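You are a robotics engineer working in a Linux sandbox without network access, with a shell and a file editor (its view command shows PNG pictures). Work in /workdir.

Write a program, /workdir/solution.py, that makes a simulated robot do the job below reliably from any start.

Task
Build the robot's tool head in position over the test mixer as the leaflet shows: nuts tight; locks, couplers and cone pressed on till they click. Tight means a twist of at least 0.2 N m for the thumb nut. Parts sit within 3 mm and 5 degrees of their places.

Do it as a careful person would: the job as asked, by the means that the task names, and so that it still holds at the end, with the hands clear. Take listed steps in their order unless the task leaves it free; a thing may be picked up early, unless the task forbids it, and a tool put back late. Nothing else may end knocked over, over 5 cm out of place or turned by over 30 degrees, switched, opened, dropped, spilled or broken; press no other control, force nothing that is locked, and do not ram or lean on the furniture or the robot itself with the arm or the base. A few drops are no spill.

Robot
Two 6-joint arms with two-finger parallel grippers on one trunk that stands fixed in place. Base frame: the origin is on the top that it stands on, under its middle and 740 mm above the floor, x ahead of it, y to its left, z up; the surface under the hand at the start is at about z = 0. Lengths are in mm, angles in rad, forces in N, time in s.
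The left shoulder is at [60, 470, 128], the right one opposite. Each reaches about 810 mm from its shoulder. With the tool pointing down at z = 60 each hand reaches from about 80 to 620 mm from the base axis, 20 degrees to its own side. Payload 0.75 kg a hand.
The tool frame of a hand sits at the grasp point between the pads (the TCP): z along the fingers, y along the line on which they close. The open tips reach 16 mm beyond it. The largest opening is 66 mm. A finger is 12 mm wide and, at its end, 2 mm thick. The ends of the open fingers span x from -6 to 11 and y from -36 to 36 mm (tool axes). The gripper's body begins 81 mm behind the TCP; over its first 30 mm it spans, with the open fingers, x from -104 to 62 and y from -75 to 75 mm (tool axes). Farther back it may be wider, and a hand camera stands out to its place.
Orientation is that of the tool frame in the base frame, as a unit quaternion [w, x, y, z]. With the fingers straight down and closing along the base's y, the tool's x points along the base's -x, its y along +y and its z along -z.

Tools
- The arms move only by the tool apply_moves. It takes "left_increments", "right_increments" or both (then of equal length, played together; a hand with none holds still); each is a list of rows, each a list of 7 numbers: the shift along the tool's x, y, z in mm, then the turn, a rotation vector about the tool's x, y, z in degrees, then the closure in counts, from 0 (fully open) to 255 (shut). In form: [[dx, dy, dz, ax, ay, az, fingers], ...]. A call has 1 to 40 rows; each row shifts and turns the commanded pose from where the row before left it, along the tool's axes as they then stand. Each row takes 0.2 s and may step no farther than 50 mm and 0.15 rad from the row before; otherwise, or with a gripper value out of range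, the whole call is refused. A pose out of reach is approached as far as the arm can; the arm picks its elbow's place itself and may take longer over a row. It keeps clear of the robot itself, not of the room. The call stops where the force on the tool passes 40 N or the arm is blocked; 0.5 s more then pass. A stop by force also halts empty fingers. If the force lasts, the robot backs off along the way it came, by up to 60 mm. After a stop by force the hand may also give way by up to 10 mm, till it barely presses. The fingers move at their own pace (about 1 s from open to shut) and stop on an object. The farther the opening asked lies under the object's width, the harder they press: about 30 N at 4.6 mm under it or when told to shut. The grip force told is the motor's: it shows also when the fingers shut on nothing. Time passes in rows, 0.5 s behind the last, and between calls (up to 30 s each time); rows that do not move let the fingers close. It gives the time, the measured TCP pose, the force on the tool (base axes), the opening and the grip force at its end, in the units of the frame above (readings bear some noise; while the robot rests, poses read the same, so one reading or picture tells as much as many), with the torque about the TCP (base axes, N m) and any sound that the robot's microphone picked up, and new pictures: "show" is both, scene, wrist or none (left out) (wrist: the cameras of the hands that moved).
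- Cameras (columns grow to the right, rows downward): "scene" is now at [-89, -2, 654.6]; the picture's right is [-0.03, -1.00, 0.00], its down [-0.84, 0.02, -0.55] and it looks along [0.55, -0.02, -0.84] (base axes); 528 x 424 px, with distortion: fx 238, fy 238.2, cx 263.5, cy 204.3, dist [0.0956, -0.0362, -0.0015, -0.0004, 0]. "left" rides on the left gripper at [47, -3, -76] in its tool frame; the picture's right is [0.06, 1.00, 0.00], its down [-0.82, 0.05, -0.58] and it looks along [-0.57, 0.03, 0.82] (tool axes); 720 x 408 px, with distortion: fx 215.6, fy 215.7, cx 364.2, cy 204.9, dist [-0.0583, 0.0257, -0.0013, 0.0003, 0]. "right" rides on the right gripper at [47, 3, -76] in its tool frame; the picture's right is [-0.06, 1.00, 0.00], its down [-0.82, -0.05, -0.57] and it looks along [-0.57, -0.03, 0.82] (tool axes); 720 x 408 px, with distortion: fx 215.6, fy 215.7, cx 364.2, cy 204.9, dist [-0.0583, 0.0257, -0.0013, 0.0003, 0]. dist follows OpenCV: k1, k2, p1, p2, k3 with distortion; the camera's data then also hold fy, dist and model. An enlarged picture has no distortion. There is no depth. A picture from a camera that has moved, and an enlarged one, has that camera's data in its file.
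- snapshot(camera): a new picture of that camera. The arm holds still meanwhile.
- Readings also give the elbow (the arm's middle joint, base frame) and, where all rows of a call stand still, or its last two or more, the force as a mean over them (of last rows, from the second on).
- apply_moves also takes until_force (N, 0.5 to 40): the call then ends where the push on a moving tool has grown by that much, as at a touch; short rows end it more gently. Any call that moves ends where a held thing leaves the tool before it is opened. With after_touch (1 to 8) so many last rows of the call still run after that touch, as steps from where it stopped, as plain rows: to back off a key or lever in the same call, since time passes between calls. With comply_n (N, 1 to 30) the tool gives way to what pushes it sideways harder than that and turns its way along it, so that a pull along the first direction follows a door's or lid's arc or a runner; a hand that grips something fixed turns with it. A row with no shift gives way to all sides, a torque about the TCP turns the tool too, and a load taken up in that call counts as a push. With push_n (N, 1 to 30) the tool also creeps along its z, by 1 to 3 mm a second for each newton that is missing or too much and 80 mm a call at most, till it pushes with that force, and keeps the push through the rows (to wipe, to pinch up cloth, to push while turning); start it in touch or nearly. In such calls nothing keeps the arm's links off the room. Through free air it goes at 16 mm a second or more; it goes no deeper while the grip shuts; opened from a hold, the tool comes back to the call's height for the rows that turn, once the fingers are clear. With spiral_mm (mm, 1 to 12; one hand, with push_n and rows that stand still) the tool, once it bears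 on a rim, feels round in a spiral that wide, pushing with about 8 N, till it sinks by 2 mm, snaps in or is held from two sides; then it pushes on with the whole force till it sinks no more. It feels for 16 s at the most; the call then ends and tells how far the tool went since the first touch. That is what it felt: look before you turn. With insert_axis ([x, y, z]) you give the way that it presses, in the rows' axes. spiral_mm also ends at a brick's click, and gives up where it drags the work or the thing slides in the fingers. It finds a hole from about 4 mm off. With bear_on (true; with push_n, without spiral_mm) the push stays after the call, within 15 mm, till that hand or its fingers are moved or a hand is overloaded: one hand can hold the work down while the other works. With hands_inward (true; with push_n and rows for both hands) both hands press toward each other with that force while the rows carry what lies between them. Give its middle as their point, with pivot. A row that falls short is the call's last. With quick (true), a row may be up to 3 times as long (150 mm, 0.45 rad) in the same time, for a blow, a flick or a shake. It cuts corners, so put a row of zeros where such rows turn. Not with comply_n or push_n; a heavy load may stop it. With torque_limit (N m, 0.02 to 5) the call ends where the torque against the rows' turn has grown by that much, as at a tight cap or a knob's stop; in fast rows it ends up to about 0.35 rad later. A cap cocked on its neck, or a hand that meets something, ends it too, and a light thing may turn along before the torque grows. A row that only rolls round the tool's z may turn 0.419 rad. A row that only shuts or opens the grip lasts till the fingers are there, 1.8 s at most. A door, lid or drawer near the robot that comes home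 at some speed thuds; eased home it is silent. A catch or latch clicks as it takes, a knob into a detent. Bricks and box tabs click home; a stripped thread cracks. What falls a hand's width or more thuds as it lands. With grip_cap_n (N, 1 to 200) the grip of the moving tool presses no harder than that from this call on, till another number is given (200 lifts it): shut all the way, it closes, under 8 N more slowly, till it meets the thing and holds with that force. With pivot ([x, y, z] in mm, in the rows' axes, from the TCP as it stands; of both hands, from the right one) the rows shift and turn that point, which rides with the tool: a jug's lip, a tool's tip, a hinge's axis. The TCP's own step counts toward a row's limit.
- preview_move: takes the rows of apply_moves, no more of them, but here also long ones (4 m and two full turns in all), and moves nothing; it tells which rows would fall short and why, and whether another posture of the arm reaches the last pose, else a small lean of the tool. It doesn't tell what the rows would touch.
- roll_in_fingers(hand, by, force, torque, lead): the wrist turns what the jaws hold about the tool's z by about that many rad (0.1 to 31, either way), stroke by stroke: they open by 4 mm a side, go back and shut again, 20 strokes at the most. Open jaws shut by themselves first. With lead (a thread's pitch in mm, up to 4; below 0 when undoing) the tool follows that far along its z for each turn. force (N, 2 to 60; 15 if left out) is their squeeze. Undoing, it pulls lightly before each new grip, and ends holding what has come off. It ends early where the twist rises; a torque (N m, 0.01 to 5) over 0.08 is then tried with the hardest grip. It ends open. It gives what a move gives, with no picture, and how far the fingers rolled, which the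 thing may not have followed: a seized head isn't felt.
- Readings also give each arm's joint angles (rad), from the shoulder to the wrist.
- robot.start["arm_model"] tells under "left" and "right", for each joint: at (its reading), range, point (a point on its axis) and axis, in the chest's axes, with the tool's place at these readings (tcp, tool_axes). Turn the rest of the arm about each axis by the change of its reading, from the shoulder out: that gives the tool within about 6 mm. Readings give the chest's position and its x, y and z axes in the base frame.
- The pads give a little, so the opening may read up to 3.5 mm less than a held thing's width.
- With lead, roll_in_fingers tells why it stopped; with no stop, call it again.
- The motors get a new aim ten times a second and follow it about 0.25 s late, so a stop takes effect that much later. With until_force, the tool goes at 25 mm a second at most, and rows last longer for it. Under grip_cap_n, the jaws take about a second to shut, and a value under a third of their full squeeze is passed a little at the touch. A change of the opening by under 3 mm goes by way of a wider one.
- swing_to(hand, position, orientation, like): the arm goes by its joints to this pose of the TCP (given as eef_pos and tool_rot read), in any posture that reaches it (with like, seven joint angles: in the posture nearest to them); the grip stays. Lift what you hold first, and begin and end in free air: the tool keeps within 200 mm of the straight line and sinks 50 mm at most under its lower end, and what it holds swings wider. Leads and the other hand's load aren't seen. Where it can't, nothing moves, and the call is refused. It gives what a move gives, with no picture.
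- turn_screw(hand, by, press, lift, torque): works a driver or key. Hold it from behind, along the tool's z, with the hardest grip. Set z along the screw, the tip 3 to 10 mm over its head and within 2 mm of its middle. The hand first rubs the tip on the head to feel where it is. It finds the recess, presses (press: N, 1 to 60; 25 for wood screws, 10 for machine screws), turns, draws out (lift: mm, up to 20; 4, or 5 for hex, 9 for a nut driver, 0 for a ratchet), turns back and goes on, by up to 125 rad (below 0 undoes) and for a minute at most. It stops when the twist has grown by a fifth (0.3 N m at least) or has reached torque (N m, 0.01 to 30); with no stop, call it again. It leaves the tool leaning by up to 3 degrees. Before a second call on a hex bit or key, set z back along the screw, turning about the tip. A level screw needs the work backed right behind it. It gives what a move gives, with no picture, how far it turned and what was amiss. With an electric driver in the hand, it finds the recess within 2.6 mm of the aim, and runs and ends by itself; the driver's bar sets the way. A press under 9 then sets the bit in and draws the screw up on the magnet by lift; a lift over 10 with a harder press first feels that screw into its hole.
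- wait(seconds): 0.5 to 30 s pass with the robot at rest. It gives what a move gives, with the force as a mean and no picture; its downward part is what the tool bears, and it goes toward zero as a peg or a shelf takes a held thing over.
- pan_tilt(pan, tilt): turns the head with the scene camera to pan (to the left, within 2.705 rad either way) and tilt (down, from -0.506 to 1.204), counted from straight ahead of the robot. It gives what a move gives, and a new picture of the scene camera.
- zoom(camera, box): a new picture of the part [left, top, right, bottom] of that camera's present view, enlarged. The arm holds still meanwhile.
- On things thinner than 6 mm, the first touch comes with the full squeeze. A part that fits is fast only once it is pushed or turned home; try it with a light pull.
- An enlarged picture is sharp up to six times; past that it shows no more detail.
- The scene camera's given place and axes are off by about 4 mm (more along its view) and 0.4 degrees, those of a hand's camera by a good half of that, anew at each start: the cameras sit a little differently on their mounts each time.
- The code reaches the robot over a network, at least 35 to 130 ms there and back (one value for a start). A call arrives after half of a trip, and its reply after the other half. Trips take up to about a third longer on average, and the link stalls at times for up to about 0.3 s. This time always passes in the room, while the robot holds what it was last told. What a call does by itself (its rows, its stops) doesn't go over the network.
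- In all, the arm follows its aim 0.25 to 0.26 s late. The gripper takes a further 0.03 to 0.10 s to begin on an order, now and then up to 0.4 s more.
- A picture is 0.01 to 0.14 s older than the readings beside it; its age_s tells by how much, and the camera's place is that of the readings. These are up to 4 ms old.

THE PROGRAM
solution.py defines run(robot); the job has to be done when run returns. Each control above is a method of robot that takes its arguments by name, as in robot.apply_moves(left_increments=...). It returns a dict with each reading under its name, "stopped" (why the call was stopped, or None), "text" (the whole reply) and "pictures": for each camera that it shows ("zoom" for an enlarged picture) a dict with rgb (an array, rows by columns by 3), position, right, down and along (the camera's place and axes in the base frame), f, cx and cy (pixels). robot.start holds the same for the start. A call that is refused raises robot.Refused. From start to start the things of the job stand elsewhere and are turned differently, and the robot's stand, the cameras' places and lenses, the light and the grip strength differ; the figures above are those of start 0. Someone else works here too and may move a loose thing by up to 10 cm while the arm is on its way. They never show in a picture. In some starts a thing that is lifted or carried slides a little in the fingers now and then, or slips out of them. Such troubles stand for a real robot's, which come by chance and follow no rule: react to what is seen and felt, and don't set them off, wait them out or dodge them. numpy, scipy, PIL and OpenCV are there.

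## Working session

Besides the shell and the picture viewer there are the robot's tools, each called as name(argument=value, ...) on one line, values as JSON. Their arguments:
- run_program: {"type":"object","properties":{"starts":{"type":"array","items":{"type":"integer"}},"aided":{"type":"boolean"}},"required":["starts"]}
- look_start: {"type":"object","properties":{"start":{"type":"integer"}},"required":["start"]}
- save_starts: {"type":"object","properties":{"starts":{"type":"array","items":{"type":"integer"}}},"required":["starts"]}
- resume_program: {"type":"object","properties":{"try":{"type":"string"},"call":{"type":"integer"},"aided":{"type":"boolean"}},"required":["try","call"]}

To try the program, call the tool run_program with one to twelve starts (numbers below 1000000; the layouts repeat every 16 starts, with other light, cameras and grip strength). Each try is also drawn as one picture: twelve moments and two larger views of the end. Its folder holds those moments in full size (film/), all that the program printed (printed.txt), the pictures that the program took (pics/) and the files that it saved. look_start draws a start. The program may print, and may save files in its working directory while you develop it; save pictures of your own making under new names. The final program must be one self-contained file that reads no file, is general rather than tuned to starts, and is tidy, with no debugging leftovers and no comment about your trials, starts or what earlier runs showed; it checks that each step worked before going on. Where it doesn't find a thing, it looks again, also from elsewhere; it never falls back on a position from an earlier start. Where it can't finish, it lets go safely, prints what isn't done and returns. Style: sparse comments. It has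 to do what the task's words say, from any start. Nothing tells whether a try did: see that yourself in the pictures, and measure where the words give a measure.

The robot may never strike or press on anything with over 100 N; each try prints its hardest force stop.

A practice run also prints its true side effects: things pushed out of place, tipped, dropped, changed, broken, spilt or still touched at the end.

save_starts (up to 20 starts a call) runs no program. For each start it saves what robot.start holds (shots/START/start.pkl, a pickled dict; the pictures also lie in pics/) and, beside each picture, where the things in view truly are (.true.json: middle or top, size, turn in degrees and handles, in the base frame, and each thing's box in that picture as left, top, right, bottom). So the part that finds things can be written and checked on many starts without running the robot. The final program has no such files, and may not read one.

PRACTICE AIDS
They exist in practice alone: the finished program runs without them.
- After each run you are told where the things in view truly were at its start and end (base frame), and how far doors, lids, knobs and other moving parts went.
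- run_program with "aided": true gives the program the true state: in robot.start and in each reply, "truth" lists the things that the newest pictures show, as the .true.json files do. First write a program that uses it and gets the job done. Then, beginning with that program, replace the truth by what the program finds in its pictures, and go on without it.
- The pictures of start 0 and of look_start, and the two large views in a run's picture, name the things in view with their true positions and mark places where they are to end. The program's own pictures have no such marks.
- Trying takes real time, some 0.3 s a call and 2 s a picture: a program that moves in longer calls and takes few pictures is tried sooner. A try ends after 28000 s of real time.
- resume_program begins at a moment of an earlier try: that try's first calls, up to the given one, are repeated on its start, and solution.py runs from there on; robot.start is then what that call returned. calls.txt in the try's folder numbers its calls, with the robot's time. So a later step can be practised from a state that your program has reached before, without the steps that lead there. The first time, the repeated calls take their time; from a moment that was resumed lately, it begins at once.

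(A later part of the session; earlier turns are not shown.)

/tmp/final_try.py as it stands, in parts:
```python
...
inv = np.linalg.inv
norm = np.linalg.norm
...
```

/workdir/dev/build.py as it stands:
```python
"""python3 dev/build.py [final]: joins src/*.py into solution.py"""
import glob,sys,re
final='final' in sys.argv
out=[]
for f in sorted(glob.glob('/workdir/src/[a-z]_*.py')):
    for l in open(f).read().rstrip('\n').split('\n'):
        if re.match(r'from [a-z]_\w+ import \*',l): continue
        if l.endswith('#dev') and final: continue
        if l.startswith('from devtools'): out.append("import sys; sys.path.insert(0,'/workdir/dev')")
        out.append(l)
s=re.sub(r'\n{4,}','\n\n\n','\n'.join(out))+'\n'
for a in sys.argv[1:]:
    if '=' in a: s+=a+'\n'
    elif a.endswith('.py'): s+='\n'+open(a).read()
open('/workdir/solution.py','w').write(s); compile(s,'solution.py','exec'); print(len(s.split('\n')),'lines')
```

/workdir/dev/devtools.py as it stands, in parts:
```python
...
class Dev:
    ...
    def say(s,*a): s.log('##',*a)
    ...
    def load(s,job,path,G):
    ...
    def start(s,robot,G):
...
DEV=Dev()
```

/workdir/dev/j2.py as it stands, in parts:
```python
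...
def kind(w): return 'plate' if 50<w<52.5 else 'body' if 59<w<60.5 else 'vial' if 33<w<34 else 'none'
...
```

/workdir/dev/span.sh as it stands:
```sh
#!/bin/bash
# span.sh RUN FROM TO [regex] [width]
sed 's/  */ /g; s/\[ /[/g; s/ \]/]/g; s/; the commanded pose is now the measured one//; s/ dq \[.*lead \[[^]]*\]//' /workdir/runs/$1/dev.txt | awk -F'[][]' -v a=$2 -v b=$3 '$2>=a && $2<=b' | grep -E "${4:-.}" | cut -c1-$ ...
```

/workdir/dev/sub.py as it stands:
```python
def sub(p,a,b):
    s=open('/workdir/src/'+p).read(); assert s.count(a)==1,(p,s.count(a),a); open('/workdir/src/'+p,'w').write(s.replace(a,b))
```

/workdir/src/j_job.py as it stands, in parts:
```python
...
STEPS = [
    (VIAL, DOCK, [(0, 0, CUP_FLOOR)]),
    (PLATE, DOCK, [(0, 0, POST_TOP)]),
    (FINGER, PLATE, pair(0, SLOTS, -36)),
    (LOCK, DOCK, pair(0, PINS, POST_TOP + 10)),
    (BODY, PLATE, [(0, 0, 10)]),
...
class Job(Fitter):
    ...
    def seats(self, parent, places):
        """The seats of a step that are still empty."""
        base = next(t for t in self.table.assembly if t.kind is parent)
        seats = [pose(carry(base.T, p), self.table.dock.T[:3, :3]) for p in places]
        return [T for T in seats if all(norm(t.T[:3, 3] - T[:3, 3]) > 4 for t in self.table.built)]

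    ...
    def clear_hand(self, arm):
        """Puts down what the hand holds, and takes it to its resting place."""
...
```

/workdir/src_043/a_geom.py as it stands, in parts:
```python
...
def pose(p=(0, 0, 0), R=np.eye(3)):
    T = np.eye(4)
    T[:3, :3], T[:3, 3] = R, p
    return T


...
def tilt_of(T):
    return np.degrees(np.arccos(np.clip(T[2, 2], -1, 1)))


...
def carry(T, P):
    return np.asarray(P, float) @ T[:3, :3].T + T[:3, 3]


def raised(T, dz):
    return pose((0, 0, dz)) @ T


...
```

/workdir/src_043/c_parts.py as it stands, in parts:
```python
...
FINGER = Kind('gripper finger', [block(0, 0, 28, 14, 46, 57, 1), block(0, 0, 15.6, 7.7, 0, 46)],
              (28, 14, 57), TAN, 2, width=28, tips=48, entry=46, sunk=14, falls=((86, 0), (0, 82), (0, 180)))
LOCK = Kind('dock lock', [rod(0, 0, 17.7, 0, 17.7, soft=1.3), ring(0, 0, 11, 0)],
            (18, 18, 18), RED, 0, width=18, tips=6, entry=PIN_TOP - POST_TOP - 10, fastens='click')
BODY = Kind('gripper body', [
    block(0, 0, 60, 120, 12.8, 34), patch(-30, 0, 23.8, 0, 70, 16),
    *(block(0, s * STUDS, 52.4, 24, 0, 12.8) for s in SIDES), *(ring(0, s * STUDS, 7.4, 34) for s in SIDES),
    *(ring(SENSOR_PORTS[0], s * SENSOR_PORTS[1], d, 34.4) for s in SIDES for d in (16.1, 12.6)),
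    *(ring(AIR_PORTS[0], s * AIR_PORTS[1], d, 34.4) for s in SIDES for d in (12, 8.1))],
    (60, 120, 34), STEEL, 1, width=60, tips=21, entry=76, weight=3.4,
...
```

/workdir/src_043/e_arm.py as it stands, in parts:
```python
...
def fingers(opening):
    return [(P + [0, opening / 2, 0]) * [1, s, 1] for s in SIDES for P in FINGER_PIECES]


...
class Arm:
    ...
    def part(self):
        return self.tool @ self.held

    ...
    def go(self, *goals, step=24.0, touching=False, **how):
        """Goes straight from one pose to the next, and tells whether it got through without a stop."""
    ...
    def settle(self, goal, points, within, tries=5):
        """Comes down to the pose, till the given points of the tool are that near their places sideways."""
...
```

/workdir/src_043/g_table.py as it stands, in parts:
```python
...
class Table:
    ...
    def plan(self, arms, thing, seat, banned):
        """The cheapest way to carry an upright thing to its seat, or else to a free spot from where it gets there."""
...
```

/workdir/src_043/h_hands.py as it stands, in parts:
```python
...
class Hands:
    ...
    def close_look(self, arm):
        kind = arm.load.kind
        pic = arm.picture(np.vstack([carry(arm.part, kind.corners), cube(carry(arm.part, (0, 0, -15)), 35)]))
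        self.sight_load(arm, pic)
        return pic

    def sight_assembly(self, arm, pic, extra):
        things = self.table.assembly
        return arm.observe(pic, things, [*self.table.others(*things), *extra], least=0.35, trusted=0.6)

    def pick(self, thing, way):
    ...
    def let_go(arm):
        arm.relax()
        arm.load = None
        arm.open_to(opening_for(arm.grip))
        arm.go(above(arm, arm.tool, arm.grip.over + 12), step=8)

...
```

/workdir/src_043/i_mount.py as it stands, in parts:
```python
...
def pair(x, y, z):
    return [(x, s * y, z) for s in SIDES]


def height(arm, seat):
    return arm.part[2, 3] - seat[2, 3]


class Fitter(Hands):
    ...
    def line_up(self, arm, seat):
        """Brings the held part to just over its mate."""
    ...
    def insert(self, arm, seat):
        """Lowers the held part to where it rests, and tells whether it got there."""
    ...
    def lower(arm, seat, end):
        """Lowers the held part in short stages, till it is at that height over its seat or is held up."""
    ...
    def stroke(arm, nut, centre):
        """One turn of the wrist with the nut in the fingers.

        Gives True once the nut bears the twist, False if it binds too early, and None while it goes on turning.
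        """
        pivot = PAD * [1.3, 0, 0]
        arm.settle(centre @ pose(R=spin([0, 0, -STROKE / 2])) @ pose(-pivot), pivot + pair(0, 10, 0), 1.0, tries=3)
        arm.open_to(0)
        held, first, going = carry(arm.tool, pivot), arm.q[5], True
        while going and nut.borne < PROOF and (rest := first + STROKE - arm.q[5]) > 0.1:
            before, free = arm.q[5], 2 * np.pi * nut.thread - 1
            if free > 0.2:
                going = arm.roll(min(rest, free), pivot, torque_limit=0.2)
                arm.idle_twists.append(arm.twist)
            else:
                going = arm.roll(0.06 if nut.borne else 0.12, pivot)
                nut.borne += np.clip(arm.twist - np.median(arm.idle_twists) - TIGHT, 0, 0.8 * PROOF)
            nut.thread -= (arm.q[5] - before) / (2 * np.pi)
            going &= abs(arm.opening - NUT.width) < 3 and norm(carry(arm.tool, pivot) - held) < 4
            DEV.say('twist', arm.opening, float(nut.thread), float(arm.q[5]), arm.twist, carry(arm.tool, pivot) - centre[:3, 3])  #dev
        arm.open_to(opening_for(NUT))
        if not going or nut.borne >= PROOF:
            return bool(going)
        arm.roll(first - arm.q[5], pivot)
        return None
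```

```bash
cd /workdir && python3 - <<'E'
import glob,re,numpy as np
np.set_printoptions(precision=2,suppress=True)
ok=[];bad=[];st=[]
for f in sorted(glob.glob('runs/03[4-9]*/dev.txt')+glob.glob('runs/04*/dev.txt')):
    L=open(f).read().split('\n')
    for i,l in enumerate(L):
        if 'lowered gripper finger' in l:
            v=np.array(re.findall(r'-?\d+\.\d*',l.split('finger')[1]),float)
            W=[];j=i-1
            while j>0 and 'fit#' not in L[j] and '##' not in L[j]:
                if 'went' in L[j]:
                    a=re.findall(r'\[([^\]]*)\]',L[j]); W.append([np.array(x.split(),float) for x in a[1:4]])
                j-=1
            W=W[::-1]
            k=[n for n in range(1,len(W)) if W[n-1][0][2]-W[n][0][2]>4]
            if not k: continue
            k=k[0]
            (ok if v[2]<40 else bad).append(np.r_[W[k-1][1],W[k][1],W[k-1][0][2]-W[-1][0][2]])
            if v[2]<3 and 'stands' in ''.join(L[i+1:i+5]):
                s=[x for x in L[i+1:i+5] if 'stands' in x][0]; st.append(np.r_[v,np.array(re.findall(r'-?\d+\.\d*',s.split('stands')[1]),float)])
ok,bad,st=map(np.array,(ok,bad,st))
print(len(ok),ok.mean(0),ok.std(0)); print(len(bad),bad.mean(0),bad.std(0)); print(bad); print(st.mean(0),st.std(0))
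E
sed -n 1,125p src/i_mount.py; sed -n 178,200p src/j_job.py
```

```text
63 [-0.15  0.02 -0.24 -0.03 -0.08  0.49 52.  ] [0.35 0.51 1.17 0.45 0.42 1.51 2.63]
20 [ 0.06 -0.21 -0.23  0.38  0.65  6.38 11.67] [0.44 0.36 1.33 0.39 0.89 1.92 3.3 ]
[[-0.4 -0.3  0.3  0.5  1.4  5.  17.7]
 [-0.1  0.5 -0.8  0.7  0.7  6.6  9.9]
 [ 0.2  0.  -1.4  0.6  1.5  6.8 10.4]
 [-0.1 -0.3 -0.6  0.1 -0.   5.8  9.6]
 [ 0.5 -0.1  1.2  0.1  0.3  4.6 16.7]
 [ 0.8 -0.1 -1.7  0.1  1.1  7.2 10.7]
 [-0.5 -0.  -0.6  0.8  0.9  6.   9.6]
 [ 0.2 -0.  -1.8  0.9 -0.1  7.1 10.8]
 [-0.  -0.7  3.9  0.2 -0.7 12.5  9. ]
 [ 0.6 -0.3 -0.8  0.3 -0.1  7.9  9.8]
 [-0.6 -0.2  0.6 -0.   3.2  8.   8.3]
 [-0.2 -0.7  0.2  0.6  0.5  5.  17.8]
 [ 0.6 -0.2 -0.6 -0.1  0.2  6.   9.6]
 [ 0.5 -0.3 -1.1  0.2  1.6  8.4 10.1]
 [-0.6  0.2  1.1 -0.4 -0.7  4.1 17. ]
 [ 0.2 -0.6  0.9  0.8  0.6  3.1 17.2]
 [ 0.4  0.2 -0.2  0.1  0.4  5.5  9.2]
 [ 0.1 -0.2 -0.2  0.5  0.3  5.2  9.2]
 [-0.7 -1.1 -2.2  1.3  1.7  6.8 11.2]
 [ 0.3  0.1 -0.8  0.3  0.2  6.1  9.7]]
[0.17 0.39 0.53 0.27 0.29 0.47 0.36] [0.49 0.67 0.63 0.5  0.73 0.61 0.24]
from h_hands import *  #dev


# ---------------------------------------------------------------- mounting

SEATED = 3.2
STROKE, TIGHT, PROOF = 1.4, 0.21, 0.1


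def pair(x, y, z):
    return [(x, s * y, z) for s in SIDES]


def height(arm, seat):
    return arm.part[2, 3] - seat[2, 3]


class Fitter(Hands):
    tried_seat = None

    def mount(self, arm, seat):
        """Puts the held part on its seat."""
        kind, clicks = arm.load.kind, self.heard('snap')
        for _ in range(5):
            self.line_up(arm, seat)
            if self.insert(arm, seat):
                break
            self.withdraw(arm, seat)
        else:
            raise Trouble(f'the {kind.name} does not go in')
        if kind.fastens == 'click':
            self.press(arm, seat @ inv(arm.held), clicks)
        self.let_go(arm)
        thing, self.tried_seat = self.inspect(arm, kind, seat), None
        if thing not in self.table.built:
            raise Trouble(f'the {kind.name} did not stay on its seat')
        thing.fast |= self.heard('snap') > clicks and kind.fastens == 'click'

    def line_up(self, arm, seat):
        """Brings the held part to just over its mate."""
        kind = arm.load.kind
        hover = raised(seat, kind.entry + 20) @ inv(arm.held)
        asides = [(45, 90), (45, -90)] if kind.face[0] > 45 else [(0, 0)]
        views = [pose(hover[:3, :2] @ aside * [1, 1, 0]) @ hover for aside in asides]
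        seen = False
        for view in sorted(views, key=lambda T: norm(T[:3, 3] - arm.tool[:3, 3])):
            if arm.overreach(view) < 15:
                self.travel(arm, view)
                pic = arm.picture(None if kind.ways else cube(seat[:3, 3], 70))
                self.sight_load(arm, pic)
                seen |= self.sight_assembly(arm, pic, [(kind.shape, arm.part)])
        if not seen:
            raise Trouble('the dock is not to be seen')
        seated = seat @ inv(arm.held)
        if arm.slack(seated) < 0 or self.table.room().blocks(arm.points(seated, kind.width)):
            raise Trouble(f'the {kind.name} has slid too far in the fingers')
        if len(asides) > 1:
            self.travel(arm, raised(seat, kind.entry + 20) @ inv(arm.held))
        self.tried_seat = kind, seat
        arm.move(raised(seat, kind.entry + 6) @ inv(arm.held), step=8)
        pic = self.close_look(arm)
        if len(asides) == 1:
            self.sight_assembly(arm, pic, [(kind.shape, arm.part)])
        feet = pair(0, 0.4 * kind.face[1] if kind.radius > 40 else 0, 0)
        arm.settle(raised(seat, kind.entry + 4) @ inv(arm.held), carry(arm.held, feet), 0.6)

    def insert(self, arm, seat):
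        """Lowers the held part to where it rests, and tells whether it got there."""
        kind = arm.load.kind
        rest, clicks = THREAD if kind.fastens == 'thread' else 0, self.heard('snap')
        near = rest + (4 if kind.fastens == 'click' else 3)
        for force in (10, 14, 17):
            self.lower(arm, seat, rest - 3)
            DEV.say('lowered', kind.name, arm.part[:3, 3] - seat[:3, 3])  #dev
            if height(arm, seat) > near and self.heard('snap') == clicks:
                down = arm.read[:3, :3].T @ (0, 0, -1)
                arm.send([arm.command] * 2, push_n=force, spiral_mm=3, insert_axis=down.tolist())
                arm.restart()
                arm.regain()
                DEV.say('felt', kind.name, arm.part[:3, 3] - seat[:3, 3])  #dev
            self.close_look(arm)
            DEV.say('stands', arm.part[:3, 3] - seat[:3, 3], float(tilt_of(arm.part)))  #dev
            if height(arm, seat) < near + 0.5 or self.heard('snap') > clicks:
                return True
            if height(arm, seat) > kind.entry - 2.5:
                break
        return False

    @staticmethod
    def lower(arm, seat, end):
        """Lowers the held part in short stages, till it is at that height over its seat or is held up."""
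        aim = before = height(arm, seat)
        while True:
            now = height(arm, seat)
            if now < aim + 5 and aim > end:
                aim = max(end, aim - 9)
            elif now < aim + 5 or now > before - 1.5:
                return
            before = now
            if not arm.go(raised(seat, aim) @ inv(arm.held), step=3, touching=True):
                return

    @staticmethod
    def withdraw(arm, seat):
        arm.go(raised(arm.tool, max(4, arm.load.kind.entry + 8 - height(arm, seat))), step=4, touching=True)

    def press(self, arm, goal, clicks):
        """Presses harder and harder on toward the goal, till something clicks."""
        for depth in range(4, 28, 3):
            done = self.heard('snap') > clicks or arm.force[2] > 26
            if done or not arm.go(raised(goal, -depth), step=2, touching=True):
                break
        DEV.say('pressed', self.heard('snap') - clicks, depth, arm.force)  #dev

    def rise_of(self, arm, kind, seat, least=0.5):
        """Where a part stands on or over its seat, or None."""
        half = max(45, kind.radius + 10) + np.array([0, 0, kind.entry / 2])
        pic = arm.picture(cube(carry(seat, (0, 0, kind.height / 2)), half))
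        if not self.sight_assembly(arm, pic, [(kind.shape, seat)]):
            raise Trouble('the dock is not to be seen')
        others = [t.placed for t in self.table.assembly if norm(t.T[:3, 3] - seat[:3, 3]) > 1]
        best = None
        for rise in np.arange(0, kind.entry + 6, 5):
            T = raised(seat, rise)
            fit = Fit(pic, [(kind.shape, T)], others, T, spread((0.8, 0.8, 3), (1.5, 1.5, 1)), search=4)
            if STEPS.index(step) >= DEV.stop: break  #dev
            self.persist(self.do_step, *step)

    def leave(self):
        for arm in self.arms * 2:
            with suppress(Trouble, self.robot.Refused):
                self.clear_hand(arm)

    def undone(self):
        done = [t.kind for t in self.table.built if t.fast]
        return [f'{len(places) - done.count(kind)} {kind.name}' for kind, _, places in STEPS
                if done.count(kind) < len(places)]


def run(robot):
    robot = DEV.start(robot, globals())  #dev
    job = Job(robot)
    try:
        job.build()
    except (Trouble, robot.Refused) as trouble:
        print(f'Stopped because {trouble}. Not mounted or not fast:', ', '.join(job.undone()) or 'nothing')
    job.leave()
```

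```bash
cd /workdir && python3 - <<'E'
import sys; sys.path.insert(0,'dev')
from sub import sub
sub('i_mount.py', """SEATED = 3.2
""", """SEATED = 3.2
NUDGES = (0, 0), (0, 0), (0, 0.7), (0, -0.7), (0.8, 0), (-0.8, 0), (0, 1.3), (0, -1.3)
""")
sub('i_mount.py', """        for _ in range(5):
            self.line_up(arm, seat)
            if self.insert(arm, seat):
                break
""", """        feet = pair(0, 0.4 * kind.face[1] if kind.radius > 40 else 0, 0)
        for nudge in NUDGES:
            self.line_up(arm, seat)
            aim = seat @ pose((*nudge, 0))
            arm.settle(raised(aim, kind.entry + 4) @ inv(arm.held), carry(arm.held, feet), 0.6)
            if (kind is not FINGER or self.dip(arm, aim)) and self.insert(arm, aim):
                break
""")
sub('i_mount.py', """            self.sight_assembly(arm, pic, [(kind.shape, arm.part)])
        feet = pair(0, 0.4 * kind.face[1] if kind.radius > 40 else 0, 0)
        arm.settle(raised(seat, kind.entry + 4) @ inv(arm.held), carry(arm.held, feet), 0.6)
""", """            self.sight_assembly(arm, pic, [(kind.shape, arm.part)])

    def dip(self, arm, seat):
        \"\"\"Tells whether a slender part goes in freely; pushed against a rim, it would swivel in the fingers.\"\"\"
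        entry = arm.load.kind.entry
        arm.go(raised(seat, entry - 6) @ inv(arm.held), step=3, touching=True)
        self.close_look(arm)
        DEV.say('dipped', arm.part[:3, 3] - seat[:3, 3], float(tilt_of(arm.part)), arm.force)  #dev
        return height(arm, seat) < entry - 2.5
""")
sub('i_mount.py', "norm(carry(arm.tool, pivot) - held) < 4", "norm((carry(arm.tool, pivot) - held)[:2]) < 7")
sub('j_job.py', """    def leave(self):
        for arm in self.arms * 2:
            with suppress(Trouble, self.robot.Refused):
                self.clear_hand(arm)
""", """    def unload(self, arm):
        \"\"\"Lowers what the hand holds onto whatever is under it, and lets go.\"\"\"
        if arm.load:
            self.lower(arm, raised(arm.part, -carry(arm.part, arm.load.kind.corners)[:, 2].min()), -2)
            self.let_go(arm)

    def leave(self):
        for action, arm in product((self.clear_hand, self.clear_hand, self.unload, self.clear_hand), self.arms):
            with suppress(Trouble, self.robot.Refused):
                action(arm)
""")
E
python3 dev/build.py STOP=3; grep -n "STOP" dev/devtools.py
```

```text
2139 lines
74:        s.resume=G.get('RESUME'); s.stop=G.get('STOP',99)
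```

```bash
cd /workdir && cat > dev/exp_unload.py <<'E'
_leave = Job.leave
def leave(self):
    kind = (LOCK, BODY)[int(self.robot.start['left_eef_pos'][0] * 10) % 2]
    thing = next(t for t in self.table.loose if t.kind is kind)
    step = next(s for s in STEPS if s[0] is kind)
    way = self.table.plan(self.arms, thing, self.seats(*step[1:])[0], [])
    with suppress(Trouble):
        self.pick(thing, way)
        DEV.say('unloading', kind.name, way.arm.part[:3, 3])
        self.unload(way.arm)
        DEV.say('unloaded', way.arm.sounds)
    _leave(self)
Job.leave = leave
E
python3 dev/build.py STOP=3 dev/exp_unload.py
```

```text
2153 lines
```

run_program(starts=[55,63,66,37,41,27,30,29])

```text
start 55: the program crashed; ended at 761 s after 300 calls; force stops 0; side effects: none; picture: runs/045_start55/film.png
truly, at the start (base frame, mm): setting vial middle [291.0, 47.0, 31.0], turned -90.0 degrees; carrier plate middle [327.0, 185.0, 43.0], turned -94.0 degrees; gripper finger middle [265.0, -285.0, 35.0], turned -90.0 degrees; gripper finger middle [265.0, -340.0, 35.0], turned -90.0 degrees; gripper body middle [120.0, 49.0, 17.0], turned -109.0 degrees; finger sensor middle [325.0, -285.0, 23.0], turned -90.0 degrees; spacer sleeve middle [232.0, 251.0, 10.0], turned -112.0 degrees; finger sensor middle [325.0, -340.0, 23.0], turned -90.0 degrees; spacer sleeve middle [418.0, 309.0, 10.0], turned -74.0 degrees; flange bar middle [424.0, 20.0, 10.0], turned -87.0 degrees; air coupler middle [265.0, -405.0, 26.0], turned -90.0 degrees; thumb nut middle [215.0, -441.0, 7.0], turned -128.0 degrees; dock lock middle [402.0, -268.0, 9.0], turned -51.0 degrees; air coupler middle [325.0, -405.0, 26.0], turned -90.0 degrees; thumb nut middle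 [356.0, -555.0, 7.0], turned -93.0 degrees; dock lock middle [415.0, -343.0, 9.0], turned -62.0 degrees
truly, at the end (base frame, mm): setting vial middle [289.0, -99.0, 47.0], turned -93.0 degrees; carrier plate middle [151.0, -171.0, 15.0], turned 94.0 degrees; gripper finger middle [265.0, -285.0, 35.0], turned -90.0 degrees; gripper finger middle [265.0, -340.0, 35.0], turned -90.0 degrees; gripper body middle [120.0, 49.0, 17.0], turned -109.0 degrees; finger sensor middle [325.0, -285.0, 23.0], turned -90.0 degrees; spacer sleeve middle [232.0, 251.0, 10.0], turned -112.0 degrees; finger sensor middle [325.0, -340.0, 23.0], turned -90.0 degrees; spacer sleeve middle [418.0, 309.0, 10.0], turned -74.0 degrees; flange bar middle [424.0, 20.0, 10.0], turned -87.0 degrees; air coupler middle [265.0, -405.0, 26.0], turned -90.0 degrees; thumb nut middle [224.0, -516.0, 7.0], turned 31.0 degrees; dock lock middle [402.0, -268.0, 9.0], turned -51.0 degrees; air coupler middle [325.0, -405.0, 26.0], turned -90.0 degrees; thumb nut middle [356.0, -555.0, 7.0], turned -93.0 degrees; dock lock middle [415.0, -343.0, 9.0], turned -62.0 degrees
Trying again because the carrier plate slipped from the fingers.
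Trying again because the carrier plate is not where it was.
Trying again because the thumb nut slipped from the fingers.
Trying again because no hand gets at the carrier plate.
Trying again because no hand gets at the carrier plate.
Trying again because no hand gets at the carrier plate.
Stopped because no hand gets at the carrier plate. Not mounted or not fast: 1 carrier plate, 2 gripper finger, 2 dock lock, 1 gripper body, 2 finger sensor, 2 air coupler, 2 spacer sleeve, 1 flange bar, 2 thumb nut, 1 changer cone
Traceback (most recent call last):
  File "solution.py", line 2137, in run
    job.leave()
    ~~~~~~~~~^^
  File "solution.py", line 2145, in leave
    way = self.table.plan(self.arms, thing, self.seats(*step[1:])[0], [])
                                            ~~~~~~~~~~^^^^^^^^^^^
  File "solution.py", line 1972, in seats
    base = next(t for t in self.table.assembly if t.kind is parent)
StopIteration

start 63: the program ran to its end; ended at 327 s after 181 calls; force stops 0; side effects: none; picture: runs/045_start63/film.png
truly, at the start (base frame, mm): setting vial middle [222.0, 164.0, 31.0], turned -60.0 degrees; carrier plate middle [346.0, 209.0, 43.0], turned -92.0 degrees; gripper finger middle [265.0, -185.0, 35.0], turned -90.0 degrees; gripper finger middle [265.0, -240.0, 35.0], turned -90.0 degrees; gripper body middle [132.0, 187.0, 17.0], turned -84.0 degrees; finger sensor middle [325.0, -185.0, 23.0], turned -90.0 degrees; spacer sleeve middle [253.0, 450.0, 10.0], turned -93.0 degrees; finger sensor middle [325.0, -240.0, 23.0], turned -90.0 degrees; spacer sleeve middle [189.0, 431.0, 10.0], turned -61.0 degrees; flange bar middle [502.0, 151.0, 10.0], turned -105.0 degrees; air coupler middle [265.0, -305.0, 26.0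], turned -90.0 degrees; thumb nut middle [132.0, -341.0, 7.0], turned -56.0 degrees; dock lock middle [491.0, -128.0, 9.0], turned -85.0 degrees; air coupler middle [325.0, -305.0, 26.0], turned -90.0 degrees; thumb nut middle [371.0, -365.0, 7.0], turned -79.0 degrees; dock lock middle [359.0, -128.0, 9.0], turned -58.0 degrees
truly, at the end (base frame, mm): setting vial middle [289.0, 1.0, 47.0], turned -60.0 degrees; carrier plate middle [290.0, 0.0, 137.0], turned 90.0 degrees; gripper finger middle [290.0, -23.0, 87.0], turned -90.0 degrees; gripper finger middle [289.0, 24.0, 87.0], turned 90.0 degrees; gripper body middle [130.0, 184.0, 17.0], turned -84.0 degrees; finger sensor middle [325.0, -185.0, 23.0], turned -90.0 degrees; spacer sleeve middle [253.0, 450.0, 10.0], turned -93.0 degrees; finger sensor middle [325.0, -240.0, 23.0], turned -90.0 degrees; spacer sleeve middle [189.0, 431.0, 10.0], turned -61.0 degrees; flange bar middle [502.0, 151.0, 10.0], turned -105.0 degrees; air coupler middle [265.0, -305.0, 26.0], turned -90.0 degrees; thumb nut middle [132.0, -341.0, 7.0], turned -56.0 degrees; dock lock middle [491.0, -128.0, 9.0], turned -85.0 degrees; air coupler middle [325.0, -305.0, 26.0], turned -90.0 degrees; thumb nut middle [371.0, -365.0, 7.0], turned -79.0 degrees; dock lock middle [359.0, -128.0, 9.0], turned -58.0 degrees

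start 66: the program ran to its end; ended at 363 s after 220 calls; force stops 0; side effects: none; picture: runs/045_start66/film.png
truly, at the start (base frame, mm): setting vial middle [237.0, 107.0, 31.0], turned -95.0 degrees; carrier plate middle [348.0, 143.0, 43.0], turned -79.0 degrees; gripper finger middle [265.0, -285.0, 35.0], turned -90.0 degrees; gripper finger middle [265.0, -340.0, 35.0], turned -90.0 degrees; gripper body middle [147.0, 141.0, 17.0], turned -78.0 degrees; finger sensor middle [325.0, -285.0, 23.0], turned -90.0 degrees; spacer sleeve middle [385.0, 292.0, 10.0], turned -79.0 degrees; finger sensor middle [325.0, -340.0, 23.0], turned -90.0 degrees; spacer sleeve middle [202.0, 302.0, 10.0], turned -60.0 degrees; flange bar middle [491.0, 106.0, 10.0], turned -53.0 degrees; air coupler middle [265.0, -405.0, 26.0], turned -90.0 degrees; thumb nut middle [272.0, -529.0, 7.0], turned -113.0 degrees; dock lock middle [453.0, -266.0, 9.0], turned -98.0 degrees; air coupler middle [325.0, -405.0, 26.0], turned -90.0 degrees; thumb nut middle [370.0, -549.0, 7.0], turned -57.0 degrees; dock lock middle [377.0, -384.0, 9.0], turned -115.0 degrees
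truly, at the end (base frame, mm): setting vial middle [291.0, -99.0, 47.0], turned -96.0 degrees; carrier plate middle [290.0, -100.0, 137.0], turned -90.0 degrees; gripper finger middle [291.0, -76.0, 87.0], turned 90.0 degrees; gripper finger middle [291.0, -124.0, 87.0], turned -90.0 degrees; gripper body middle [147.0, 141.0, 17.0], turned -78.0 degrees; finger sensor middle [325.0, -285.0, 23.0], turned -90.0 degrees; spacer sleeve middle [385.0, 292.0, 10.0], turned -79.0 degrees; finger sensor middle [325.0, -340.0, 23.0], turned -90.0 degrees; spacer sleeve middle [202.0, 302.0, 10.0], turned -60.0 degrees; flange bar middle [491.0, 106.0, 10.0], turned -53.0 degrees; air coupler middle [265.0, -405.0, 26.0], turned -90.0 degrees; thumb nut middle [272.0, -529.0, 7.0], turned -113.0 degrees; dock lock middle [453.0, -266.0, 9.0], turned -98.0 degrees; air coupler middle [325.0, -405.0, 26.0], turned -90.0 degrees; thumb nut middle [370.0, -549.0, 7.0], turned -57.0 degrees; dock lock middle [380.0, -383.0, 9.0], turned -115.0 degrees

start 37: the program ran to its end; ended at 353 s after 201 calls; force stops 0; side effects: none; picture: runs/045_start37/film.png
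truly, at the start (base frame, mm): setting vial middle [378.0, -53.0, 31.0], turned -74.0 degrees; carrier plate middle [341.0, 95.0, 43.0], turned -105.0 degrees; gripper finger middle [265.0, -335.0, 35.0], turned -90.0 degrees; gripper finger middle [265.0, -390.0, 35.0], turned -90.0 degrees; gripper body middle [209.0, 151.0, 17.0], turned -79.0 degrees; finger sensor middle [325.0, -335.0, 23.0], turned -90.0 degrees; spacer sleeve middle [365.0, 303.0, 10.0], turned -125.0 degrees; finger sensor middle [325.0, -390.0, 23.0], turned -90.0 degrees; spacer sleeve middle [449.0, 204.0, 10.0], turned -89.0 degrees; flange bar middle [505.0, 110.0, 10.0], turned -65.0 degrees; air coupler middle [265.0, -455.0, 26.0], turned -90.0 degrees; thumb nut middle [244.0, -542.0, 7.0], turned -82.0 degrees; dock lock middle [339.0, -269.0, 9.0], turned -116.0 degrees; air coupler middle [325.0, -455.0, 26.0], turned -90.0 degrees; thumb nut middle [398.0, -582.0, 7.0], turned -67.0 degrees; dock lock middle [381.0, -291.0, 9.0], turned -104.0 degrees
truly, at the end (base frame, mm): setting vial middle [291.0, -149.0, 47.0], turned -74.0 degrees; carrier plate middle [291.0, -150.0, 137.0], turned -90.0 degrees; gripper finger middle [290.0, -127.0, 87.0], turned 90.0 degrees; gripper finger middle [291.0, -174.0, 87.0], turned -90.0 degrees; gripper body middle [209.0, 151.0, 17.0], turned -79.0 degrees; finger sensor middle [325.0, -335.0, 23.0], turned -90.0 degrees; spacer sleeve middle [365.0, 303.0, 10.0], turned -125.0 degrees; finger sensor middle [325.0, -390.0, 23.0], turned -90.0 degrees; spacer sleeve middle [449.0, 204.0, 10.0], turned -89.0 degrees; flange bar middle [505.0, 110.0, 10.0], turned -65.0 degrees; air coupler middle [265.0, -455.0, 26.0], turned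 -90.0 degrees; thumb nut middle [244.0, -542.0, 7.0], turned -82.0 degrees; dock lock middle [339.0, -269.0, 9.0], turned -116.0 degrees; air coupler middle [325.0, -455.0, 26.0], turned -90.0 degrees; thumb nut middle [398.0, -582.0, 7.0], turned -67.0 degrees; dock lock middle [382.0, -291.0, 9.0], turned -104.0 degrees

start 41: the program ran to its end; ended at 375 s after 217 calls; force stops 0; side effects: none; picture: runs/045_start41/film.png
truly, at the start (base frame, mm): setting vial middle [178.0, 65.0, 31.0], turned -65.0 degrees; carrier plate middle [350.0, 220.0, 43.0], turned -75.0 degrees; gripper finger middle [265.0, -235.0, 35.0], turned -90.0 degrees; gripper finger middle [265.0, -290.0, 35.0], turned -90.0 degrees; gripper body middle [160.0, 241.0, 17.0], turned -61.0 degrees; finger sensor middle [325.0, -235.0, 23.0], turned -90.0 degrees; spacer sleeve middle [182.0, 334.0, 10.0], turned -92.0 degrees; finger sensor middle [325.0, -290.0, 23.0], turned -90.0 degrees; spacer sleeve middle [284.0, 366.0, 10.0], turned -116.0 degrees; flange bar middle [487.0, 228.0, 10.0], turned -106.0 degrees; air coupler middle [265.0, -355.0, 26.0], turned -90.0 degrees; thumb nut middle [241.0, -440.0, 7.0], turned -101.0 degrees; dock lock middle [364.0, -247.0, 9.0], turned -78.0 degrees; air coupler middle [325.0, -355.0, 26.0], turned -90.0 degrees; thumb nut middle [372.0, -476.0, 7.0], turned -102.0 degrees; dock lock middle [445.0, -284.0, 9.0], turned -114.0 degrees
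truly, at the end (base frame, mm): setting vial middle [289.0, -50.0, 47.0], turned -66.0 degrees; carrier plate middle [290.0, -50.0, 137.0], turned -90.0 degrees; gripper finger middle [290.0, -26.0, 87.0], turned -90.0 degrees; gripper finger middle [290.0, -74.0, 87.0], turned -90.0 degrees; gripper body middle [160.0, 241.0, 17.0], turned -61.0 degrees; finger sensor middle [325.0, -235.0, 23.0], turned -90.0 degrees; spacer sleeve middle [182.0, 334.0, 10.0], turned -92.0 degrees; finger sensor middle [325.0, -290.0, 23.0], turned -90.0 degrees; spacer sleeve middle [284.0, 366.0, 10.0], turned -116.0 degrees; flange bar middle [487.0, 228.0, 10.0], turned -106.0 degrees; air coupler middle [265.0, -355.0, 26.0], turned -90.0 degrees; thumb nut middle [241.0, -440.0, 7.0], turned -101.0 degrees; dock lock middle [364.0, -247.0, 9.0], turned -78.0 degrees; air coupler middle [325.0, -355.0, 26.0], turned -90.0 degrees; thumb nut middle [372.0, -476.0, 7.0], turned -102.0 degrees; dock lock middle [444.0, -281.0, 9.0], turned -114.0 degrees
Trying again because the setting vial is not where it was.

start 27: the program ran to its end; ended at 413 s after 243 calls; force stops 0; side effects: none; picture: runs/045_start27/film.png
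truly, at the start (base frame, mm): setting vial middle [118.0, -67.0, 31.0], turned -128.0 degrees; carrier plate middle [344.0, 115.0, 43.0], turned -91.0 degrees; gripper finger middle [265.0, -285.0, 35.0], turned -90.0 degrees; gripper finger middle [265.0, -340.0, 35.0], turned -90.0 degrees; gripper body middle [164.0, 194.0, 17.0], turned -117.0 degrees; finger sensor middle [325.0, -285.0, 23.0], turned -90.0 degrees; spacer sleeve middle [282.0, 351.0, 10.0], turned -103.0 degrees; finger sensor middle [325.0, -340.0, 23.0], turned -90.0 degrees; spacer sleeve middle [447.0, 213.0, 10.0], turned -107.0 degrees; flange bar middle [464.0, 111.0, 10.0], turned -75.0 degrees; air coupler middle [265.0, -405.0, 26.0], turned -90.0 degrees; thumb nut middle [192.0, -425.0, 7.0], turned -79.0 degrees; dock lock middle [405.0, -276.0, 9.0], turned -60.0 degrees; air coupler middle [325.0, -405.0, 26.0], turned -90.0 degrees; thumb nut middle [284.0, -483.0, 7.0], turned -55.0 degrees; dock lock middle [364.0, -356.0, 9.0], turned -62.0 degrees
truly, at the end (base frame, mm): setting vial middle [291.0, -100.0, 47.0], turned -144.0 degrees; carrier plate middle [291.0, -99.0, 137.0], turned 90.0 degrees; gripper finger middle [291.0, -75.0, 87.0], turned 90.0 degrees; gripper finger middle [291.0, -123.0, 87.0], turned -90.0 degrees; gripper body middle [164.0, 194.0, 17.0], turned -117.0 degrees; finger sensor middle [325.0, -285.0, 23.0], turned -90.0 degrees; spacer sleeve middle [282.0, 351.0, 10.0], turned -103.0 degrees; finger sensor middle [325.0, -340.0, 23.0], turned -90.0 degrees; spacer sleeve middle [447.0, 213.0, 10.0], turned -107.0 degrees; flange bar middle [464.0, 111.0, 10.0], turned -75.0 degrees; air coupler middle [265.0, -405.0, 26.0], turned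 -90.0 degrees; thumb nut middle [192.0, -425.0, 7.0], turned -79.0 degrees; dock lock middle [403.0, -275.0, 9.0], turned -60.0 degrees; air coupler middle [325.0, -405.0, 26.0], turned -90.0 degrees; thumb nut middle [284.0, -483.0, 7.0], turned -55.0 degrees; dock lock middle [364.0, -356.0, 9.0], turned -62.0 degrees

start 30: the program ran to its end; ended at 302 s after 180 calls; force stops 0; side effects: none; picture: runs/045_start30/film.png
truly, at the start (base frame, mm): setting vial middle [189.0, 118.0, 31.0], turned -88.0 degrees; carrier plate middle [371.0, 266.0, 43.0], turned -89.0 degrees; gripper finger middle [265.0, -185.0, 35.0], turned -90.0 degrees; gripper finger middle [265.0, -240.0, 35.0], turned -90.0 degrees; gripper body middle [117.0, 153.0, 17.0], turned -95.0 degrees; finger sensor middle [325.0, -185.0, 23.0], turned -90.0 degrees; spacer sleeve middle [212.0, 348.0, 10.0], turned -100.0 degrees; finger sensor middle [325.0, -240.0, 23.0], turned -90.0 degrees; spacer sleeve middle [375.0, 406.0, 10.0], turned -75.0 degrees; flange bar middle [450.0, 173.0, 10.0], turned -114.0 degrees; air coupler middle [265.0, -305.0, 26.0], turned -90.0 degrees; thumb nut middle [219.0, -284.0, 7.0], turned -106.0 degrees; dock lock middle [458.0, -79.0, 9.0], turned -122.0 degrees; air coupler middle [325.0, -305.0, 26.0], turned -90.0 degrees; thumb nut middle [337.0, -375.0, 7.0], turned -94.0 degrees; dock lock middle [467.0, -225.0, 9.0], turned -65.0 degrees
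truly, at the end (base frame, mm): setting vial middle [290.0, -1.0, 47.0], turned -73.0 degrees; carrier plate middle [291.0, 1.0, 137.0], turned -90.0 degrees; gripper finger middle [290.0, -23.0, 87.0], turned -90.0 degrees; gripper finger middle [290.0, 24.0, 87.0], turned 90.0 degrees; gripper body middle [119.0, 149.0, 17.0], turned -95.0 degrees; finger sensor middle [325.0, -185.0, 23.0], turned -90.0 degrees; spacer sleeve middle [212.0, 348.0, 10.0], turned -100.0 degrees; finger sensor middle [325.0, -240.0, 23.0], turned -90.0 degrees; spacer sleeve middle [375.0, 406.0, 10.0], turned -75.0 degrees; flange bar middle [450.0, 173.0, 10.0], turned -114.0 degrees; air coupler middle [265.0, -305.0, 26.0], turned -90.0 degrees; thumb nut middle [219.0, -284.0, 7.0], turned -106.0 degrees; dock lock middle [458.0, -79.0, 9.0], turned -122.0 degrees; air coupler middle [325.0, -305.0, 26.0], turned -90.0 degrees; thumb nut middle [337.0, -375.0, 7.0], turned -94.0 degrees; dock lock middle [467.0, -225.0, 9.0], turned -65.0 degrees

start 29: the program ran to its end; ended at 359 s after 204 calls; force stops 0; side effects: none; picture: runs/045_start29/film.png
truly, at the start (base frame, mm): setting vial middle [198.0, -12.0, 31.0], turned -87.0 degrees; carrier plate middle [331.0, 116.0, 43.0], turned -90.0 degrees; gripper finger middle [265.0, -285.0, 35.0], turned -90.0 degrees; gripper finger middle [265.0, -340.0, 35.0], turned -90.0 degrees; gripper body middle [185.0, 176.0, 17.0], turned -122.0 degrees; finger sensor middle [325.0, -285.0, 23.0], turned -90.0 degrees; spacer sleeve middle [366.0, 255.0, 10.0], turned -72.0 degrees; finger sensor middle [325.0, -340.0, 23.0], turned -90.0 degrees; spacer sleeve middle [437.0, 226.0, 10.0],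 turned -59.0 degrees; flange bar middle [496.0, 114.0, 10.0], turned -103.0 degrees; air coupler middle [265.0, -405.0, 26.0], turned -90.0 degrees; thumb nut middle [179.0, -478.0, 7.0], turned -84.0 degrees; dock lock middle [484.0, -274.0, 9.0], turned -94.0 degrees; air coupler middle [325.0, -405.0, 26.0], turned -90.0 degrees; thumb nut middle [202.0, -383.0, 7.0], turned -65.0 degrees; dock lock middle [393.0, -369.0, 9.0], turned -63.0 degrees
truly, at the end (base frame, mm): setting vial middle [290.0, -100.0, 47.0], turned -102.0 degrees; carrier plate middle [290.0, -99.0, 137.0], turned 90.0 degrees; gripper finger middle [291.0, -76.0, 87.0], turned 90.0 degrees; gripper finger middle [291.0, -123.0, 87.0], turned -90.0 degrees; gripper body middle [188.0, 173.0, 17.0], turned -122.0 degrees; finger sensor middle [325.0, -285.0, 23.0], turned -90.0 degrees; spacer sleeve middle [366.0, 255.0, 10.0], turned -72.0 degrees; finger sensor middle [325.0, -340.0, 23.0], turned -90.0 degrees; spacer sleeve middle [437.0, 226.0, 10.0], turned -59.0 degrees; flange bar middle [496.0, 114.0, 10.0], turned -103.0 degrees; air coupler middle [265.0, -405.0, 26.0], turned -90.0 degrees; thumb nut middle [179.0, -478.0, 7.0], turned -84.0 degrees; dock lock middle [484.0, -274.0, 9.0], turned -94.0 degrees; air coupler middle [325.0, -405.0, 26.0], turned -90.0 degrees; thumb nut middle [202.0, -383.0, 7.0], turned -65.0 degrees; dock lock middle [393.0, -369.0, 9.0], turned -63.0 degrees
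```

```bash
cd /workdir; grep -h "dipped" runs/045_*/dev.txt | sed 's/  */ /g' | awk '{printf "%s | ", $0} NR%2==0{print ""}'; echo; dev/span.sh 045_start55 120 800 "##|REPLY|heard" 150 | head -40
```

```text
[140] ## dipped [ 1.2 0.9 46. ] 0.53 [ 3.2 5.7 19.5] | [152] ## dipped [ 1.7 0.4 45.7] 0.63 [ 3.5 6. 18.1] | 
[161] ## dipped [ 0.6 -0.1 40.4] 0.16 [0.9 0.9 4.9] | [189] ## dipped [ 1.1 -0.2 45.9] 0.54 [ 5. 6.5 19.1] | 
[201] ## dipped [ 1.8 1.3 45.9] 0.64 [ 1.4 2.7 13.9] | [209] ## dipped [-0.7 0.3 42. ] 0.18 [4.4 8.9 4.6] | 
[131] ## dipped [ 0.4 0.1 39.7] 0.08 [1.2 2.1 6.1] | [162] ## dipped [ 0.6 -0.5 47.1] 0.51 [ 6.9 13.9 8.7] | 
[172] ## dipped [ 0.5 -0.4 40.7] 0.42 [1.3 3.1 6.5] | [111] ## dipped [ 1.2 0.3 45.8] 0.38 [ 4.1 6.9 16.9] | 
[119] ## dipped [ 0.6 -0. 35.3] 0.70 [-0.7 -1.4 1.8] | [147] ## dipped [ 0.4 1. 41.6] 0.50 [4.1 8.5 4.6] | 
[138] ## dipped [ 0.7 1. 39.6] 0.59 [0.1 2. 6.6] | [165] ## dipped [-0.3 -0.6 39. ] 0.43 [1.8 1.4 5.4] | 
[145] ## dipped [ 0.3 -0.5 38.9] 0.22 [2.4 1.5 6.1] | [175] ## dipped [ 2.3 2. 45.3] 0.54 [ 3.2 3.6 12.3] | 
[185] ## dipped [ 0.1 0.1 40.4] 0.08 [1.4 3. 4.9] | [121] ## dipped [-0.5 0.7 40. ] 0.19 [1.6 2.2 6. ] | 
[148] ## dipped [ 0.7 -0.7 39.3] 0.17 [ 7.9 14.6 4.2] | [139] ## dipped [ 0.6 0.4 41.1] 0.26 [1.6 2.2 7.1] | 
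[168] ## dipped [ 1.1 -0.7 46.4] 0.41 [-0.3 2.9 14.1] | [179] ## dipped [ 0.7 1.8 46.3] 0.42 [ 2.1 4. 17.7] | 
[190] ## dipped [ 0.3 -0.8 39.3] 0.39 [3.8 4.2 0.8] | 
[120] ## TROUBLE the carrier plate is not where it was
[127] ## found gripper finger [260.9 -343.2 6.] -1.02
[127] ## found gripper finger [261. -287.8 6.] -0.44
[127] ## found finger sensor [321.2 -343. 6.] 0.00
[127] ## found finger sensor [321.2 -287.7 6.] -0.00
[127] ## found air coupler [261. -408.8 12.] 0.00
[127] ## found air coupler [321.7 -408.9 12.] -0.00
[127] ## found gripper body [114.9 49.2 0.] -19.50
[127] ## found flange bar [420.4 19.6 0.] 2.62
[127] ## found changer cone [379.9 -435.2 0.] 0.00
[127] ## found dock lock [398.6 -270. -0.] 0.00
[127] ## found dock lock [411.9 -345.7 -0.] 0.00
[127] ## found thumb nut [210.4 -444.6 -0.] 0.00
[127] ## found thumb nut [351.7 -559.2 -0.] 0.00
[127] ## found spacer sleeve [228. 251.7 -0.] 0.00
[127] ## found spacer sleeve [415.6 310.5 -0.] -0.00
[134] ## examined carrier plate [362.7 623. 15.]
[142] ## examined carrier plate [281.6 -361.6 15.] 0.00 [255.8 -360.9 6.] [-0. 0. 1.]
[142] ## make room thumb nut [185. 0. 0.]
[149] ## gripped thumb nut 25.80
[152] REPLY heard: thud / stopped in row 10 (right hand): the held thing left the tool
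[152] ## TROUBLE the thumb nut slipped from the fingers
[160] ## found gripper finger [261.4 -343.7 6.] -0.26
[160] ## found gripper finger [261.5 -288.3 6.] -0.57
[160] ## found finger sensor [321.8 -288.1 6.] 0.00
[160] ## found finger sensor [321.8 -343.6 6.] 0.00
[160] ## found air coupler [261.6 -409.4 12.] 0.00
[160] ## found air coupler [322.2 -409.5 12.] 0.00
[160] ## found gripper body [115.5 48.9 0.] -19.41
[160] ## found flange bar [421.1 19.3 0.] 2.63
[160] ## found changer cone [380.5 -435.8 0.] 0.00
[160] ## found dock lock [399.1 -270.6 -0.] -0.00
[160] ## found dock lock [412.5 -346.3 -0.] -0.00
[160] ## found spacer sleeve [416.1 310.2 -0.] 0.00
[160] ## found spacer sleeve [228.4 251.4 -0.] -0.00
[168] ## examined thumb nut [219.7 -521.3 12.5]
[191] ## TROUBLE no hand gets at the carrier plate
[198] ## found gripper finger [262.2 -344.3 6.] -0.73
[198] ## found gripper finger [262.2 -288.8 6.] -0.96
[198] ## found finger sensor [322.6 -288.6 6.] 0.00
```

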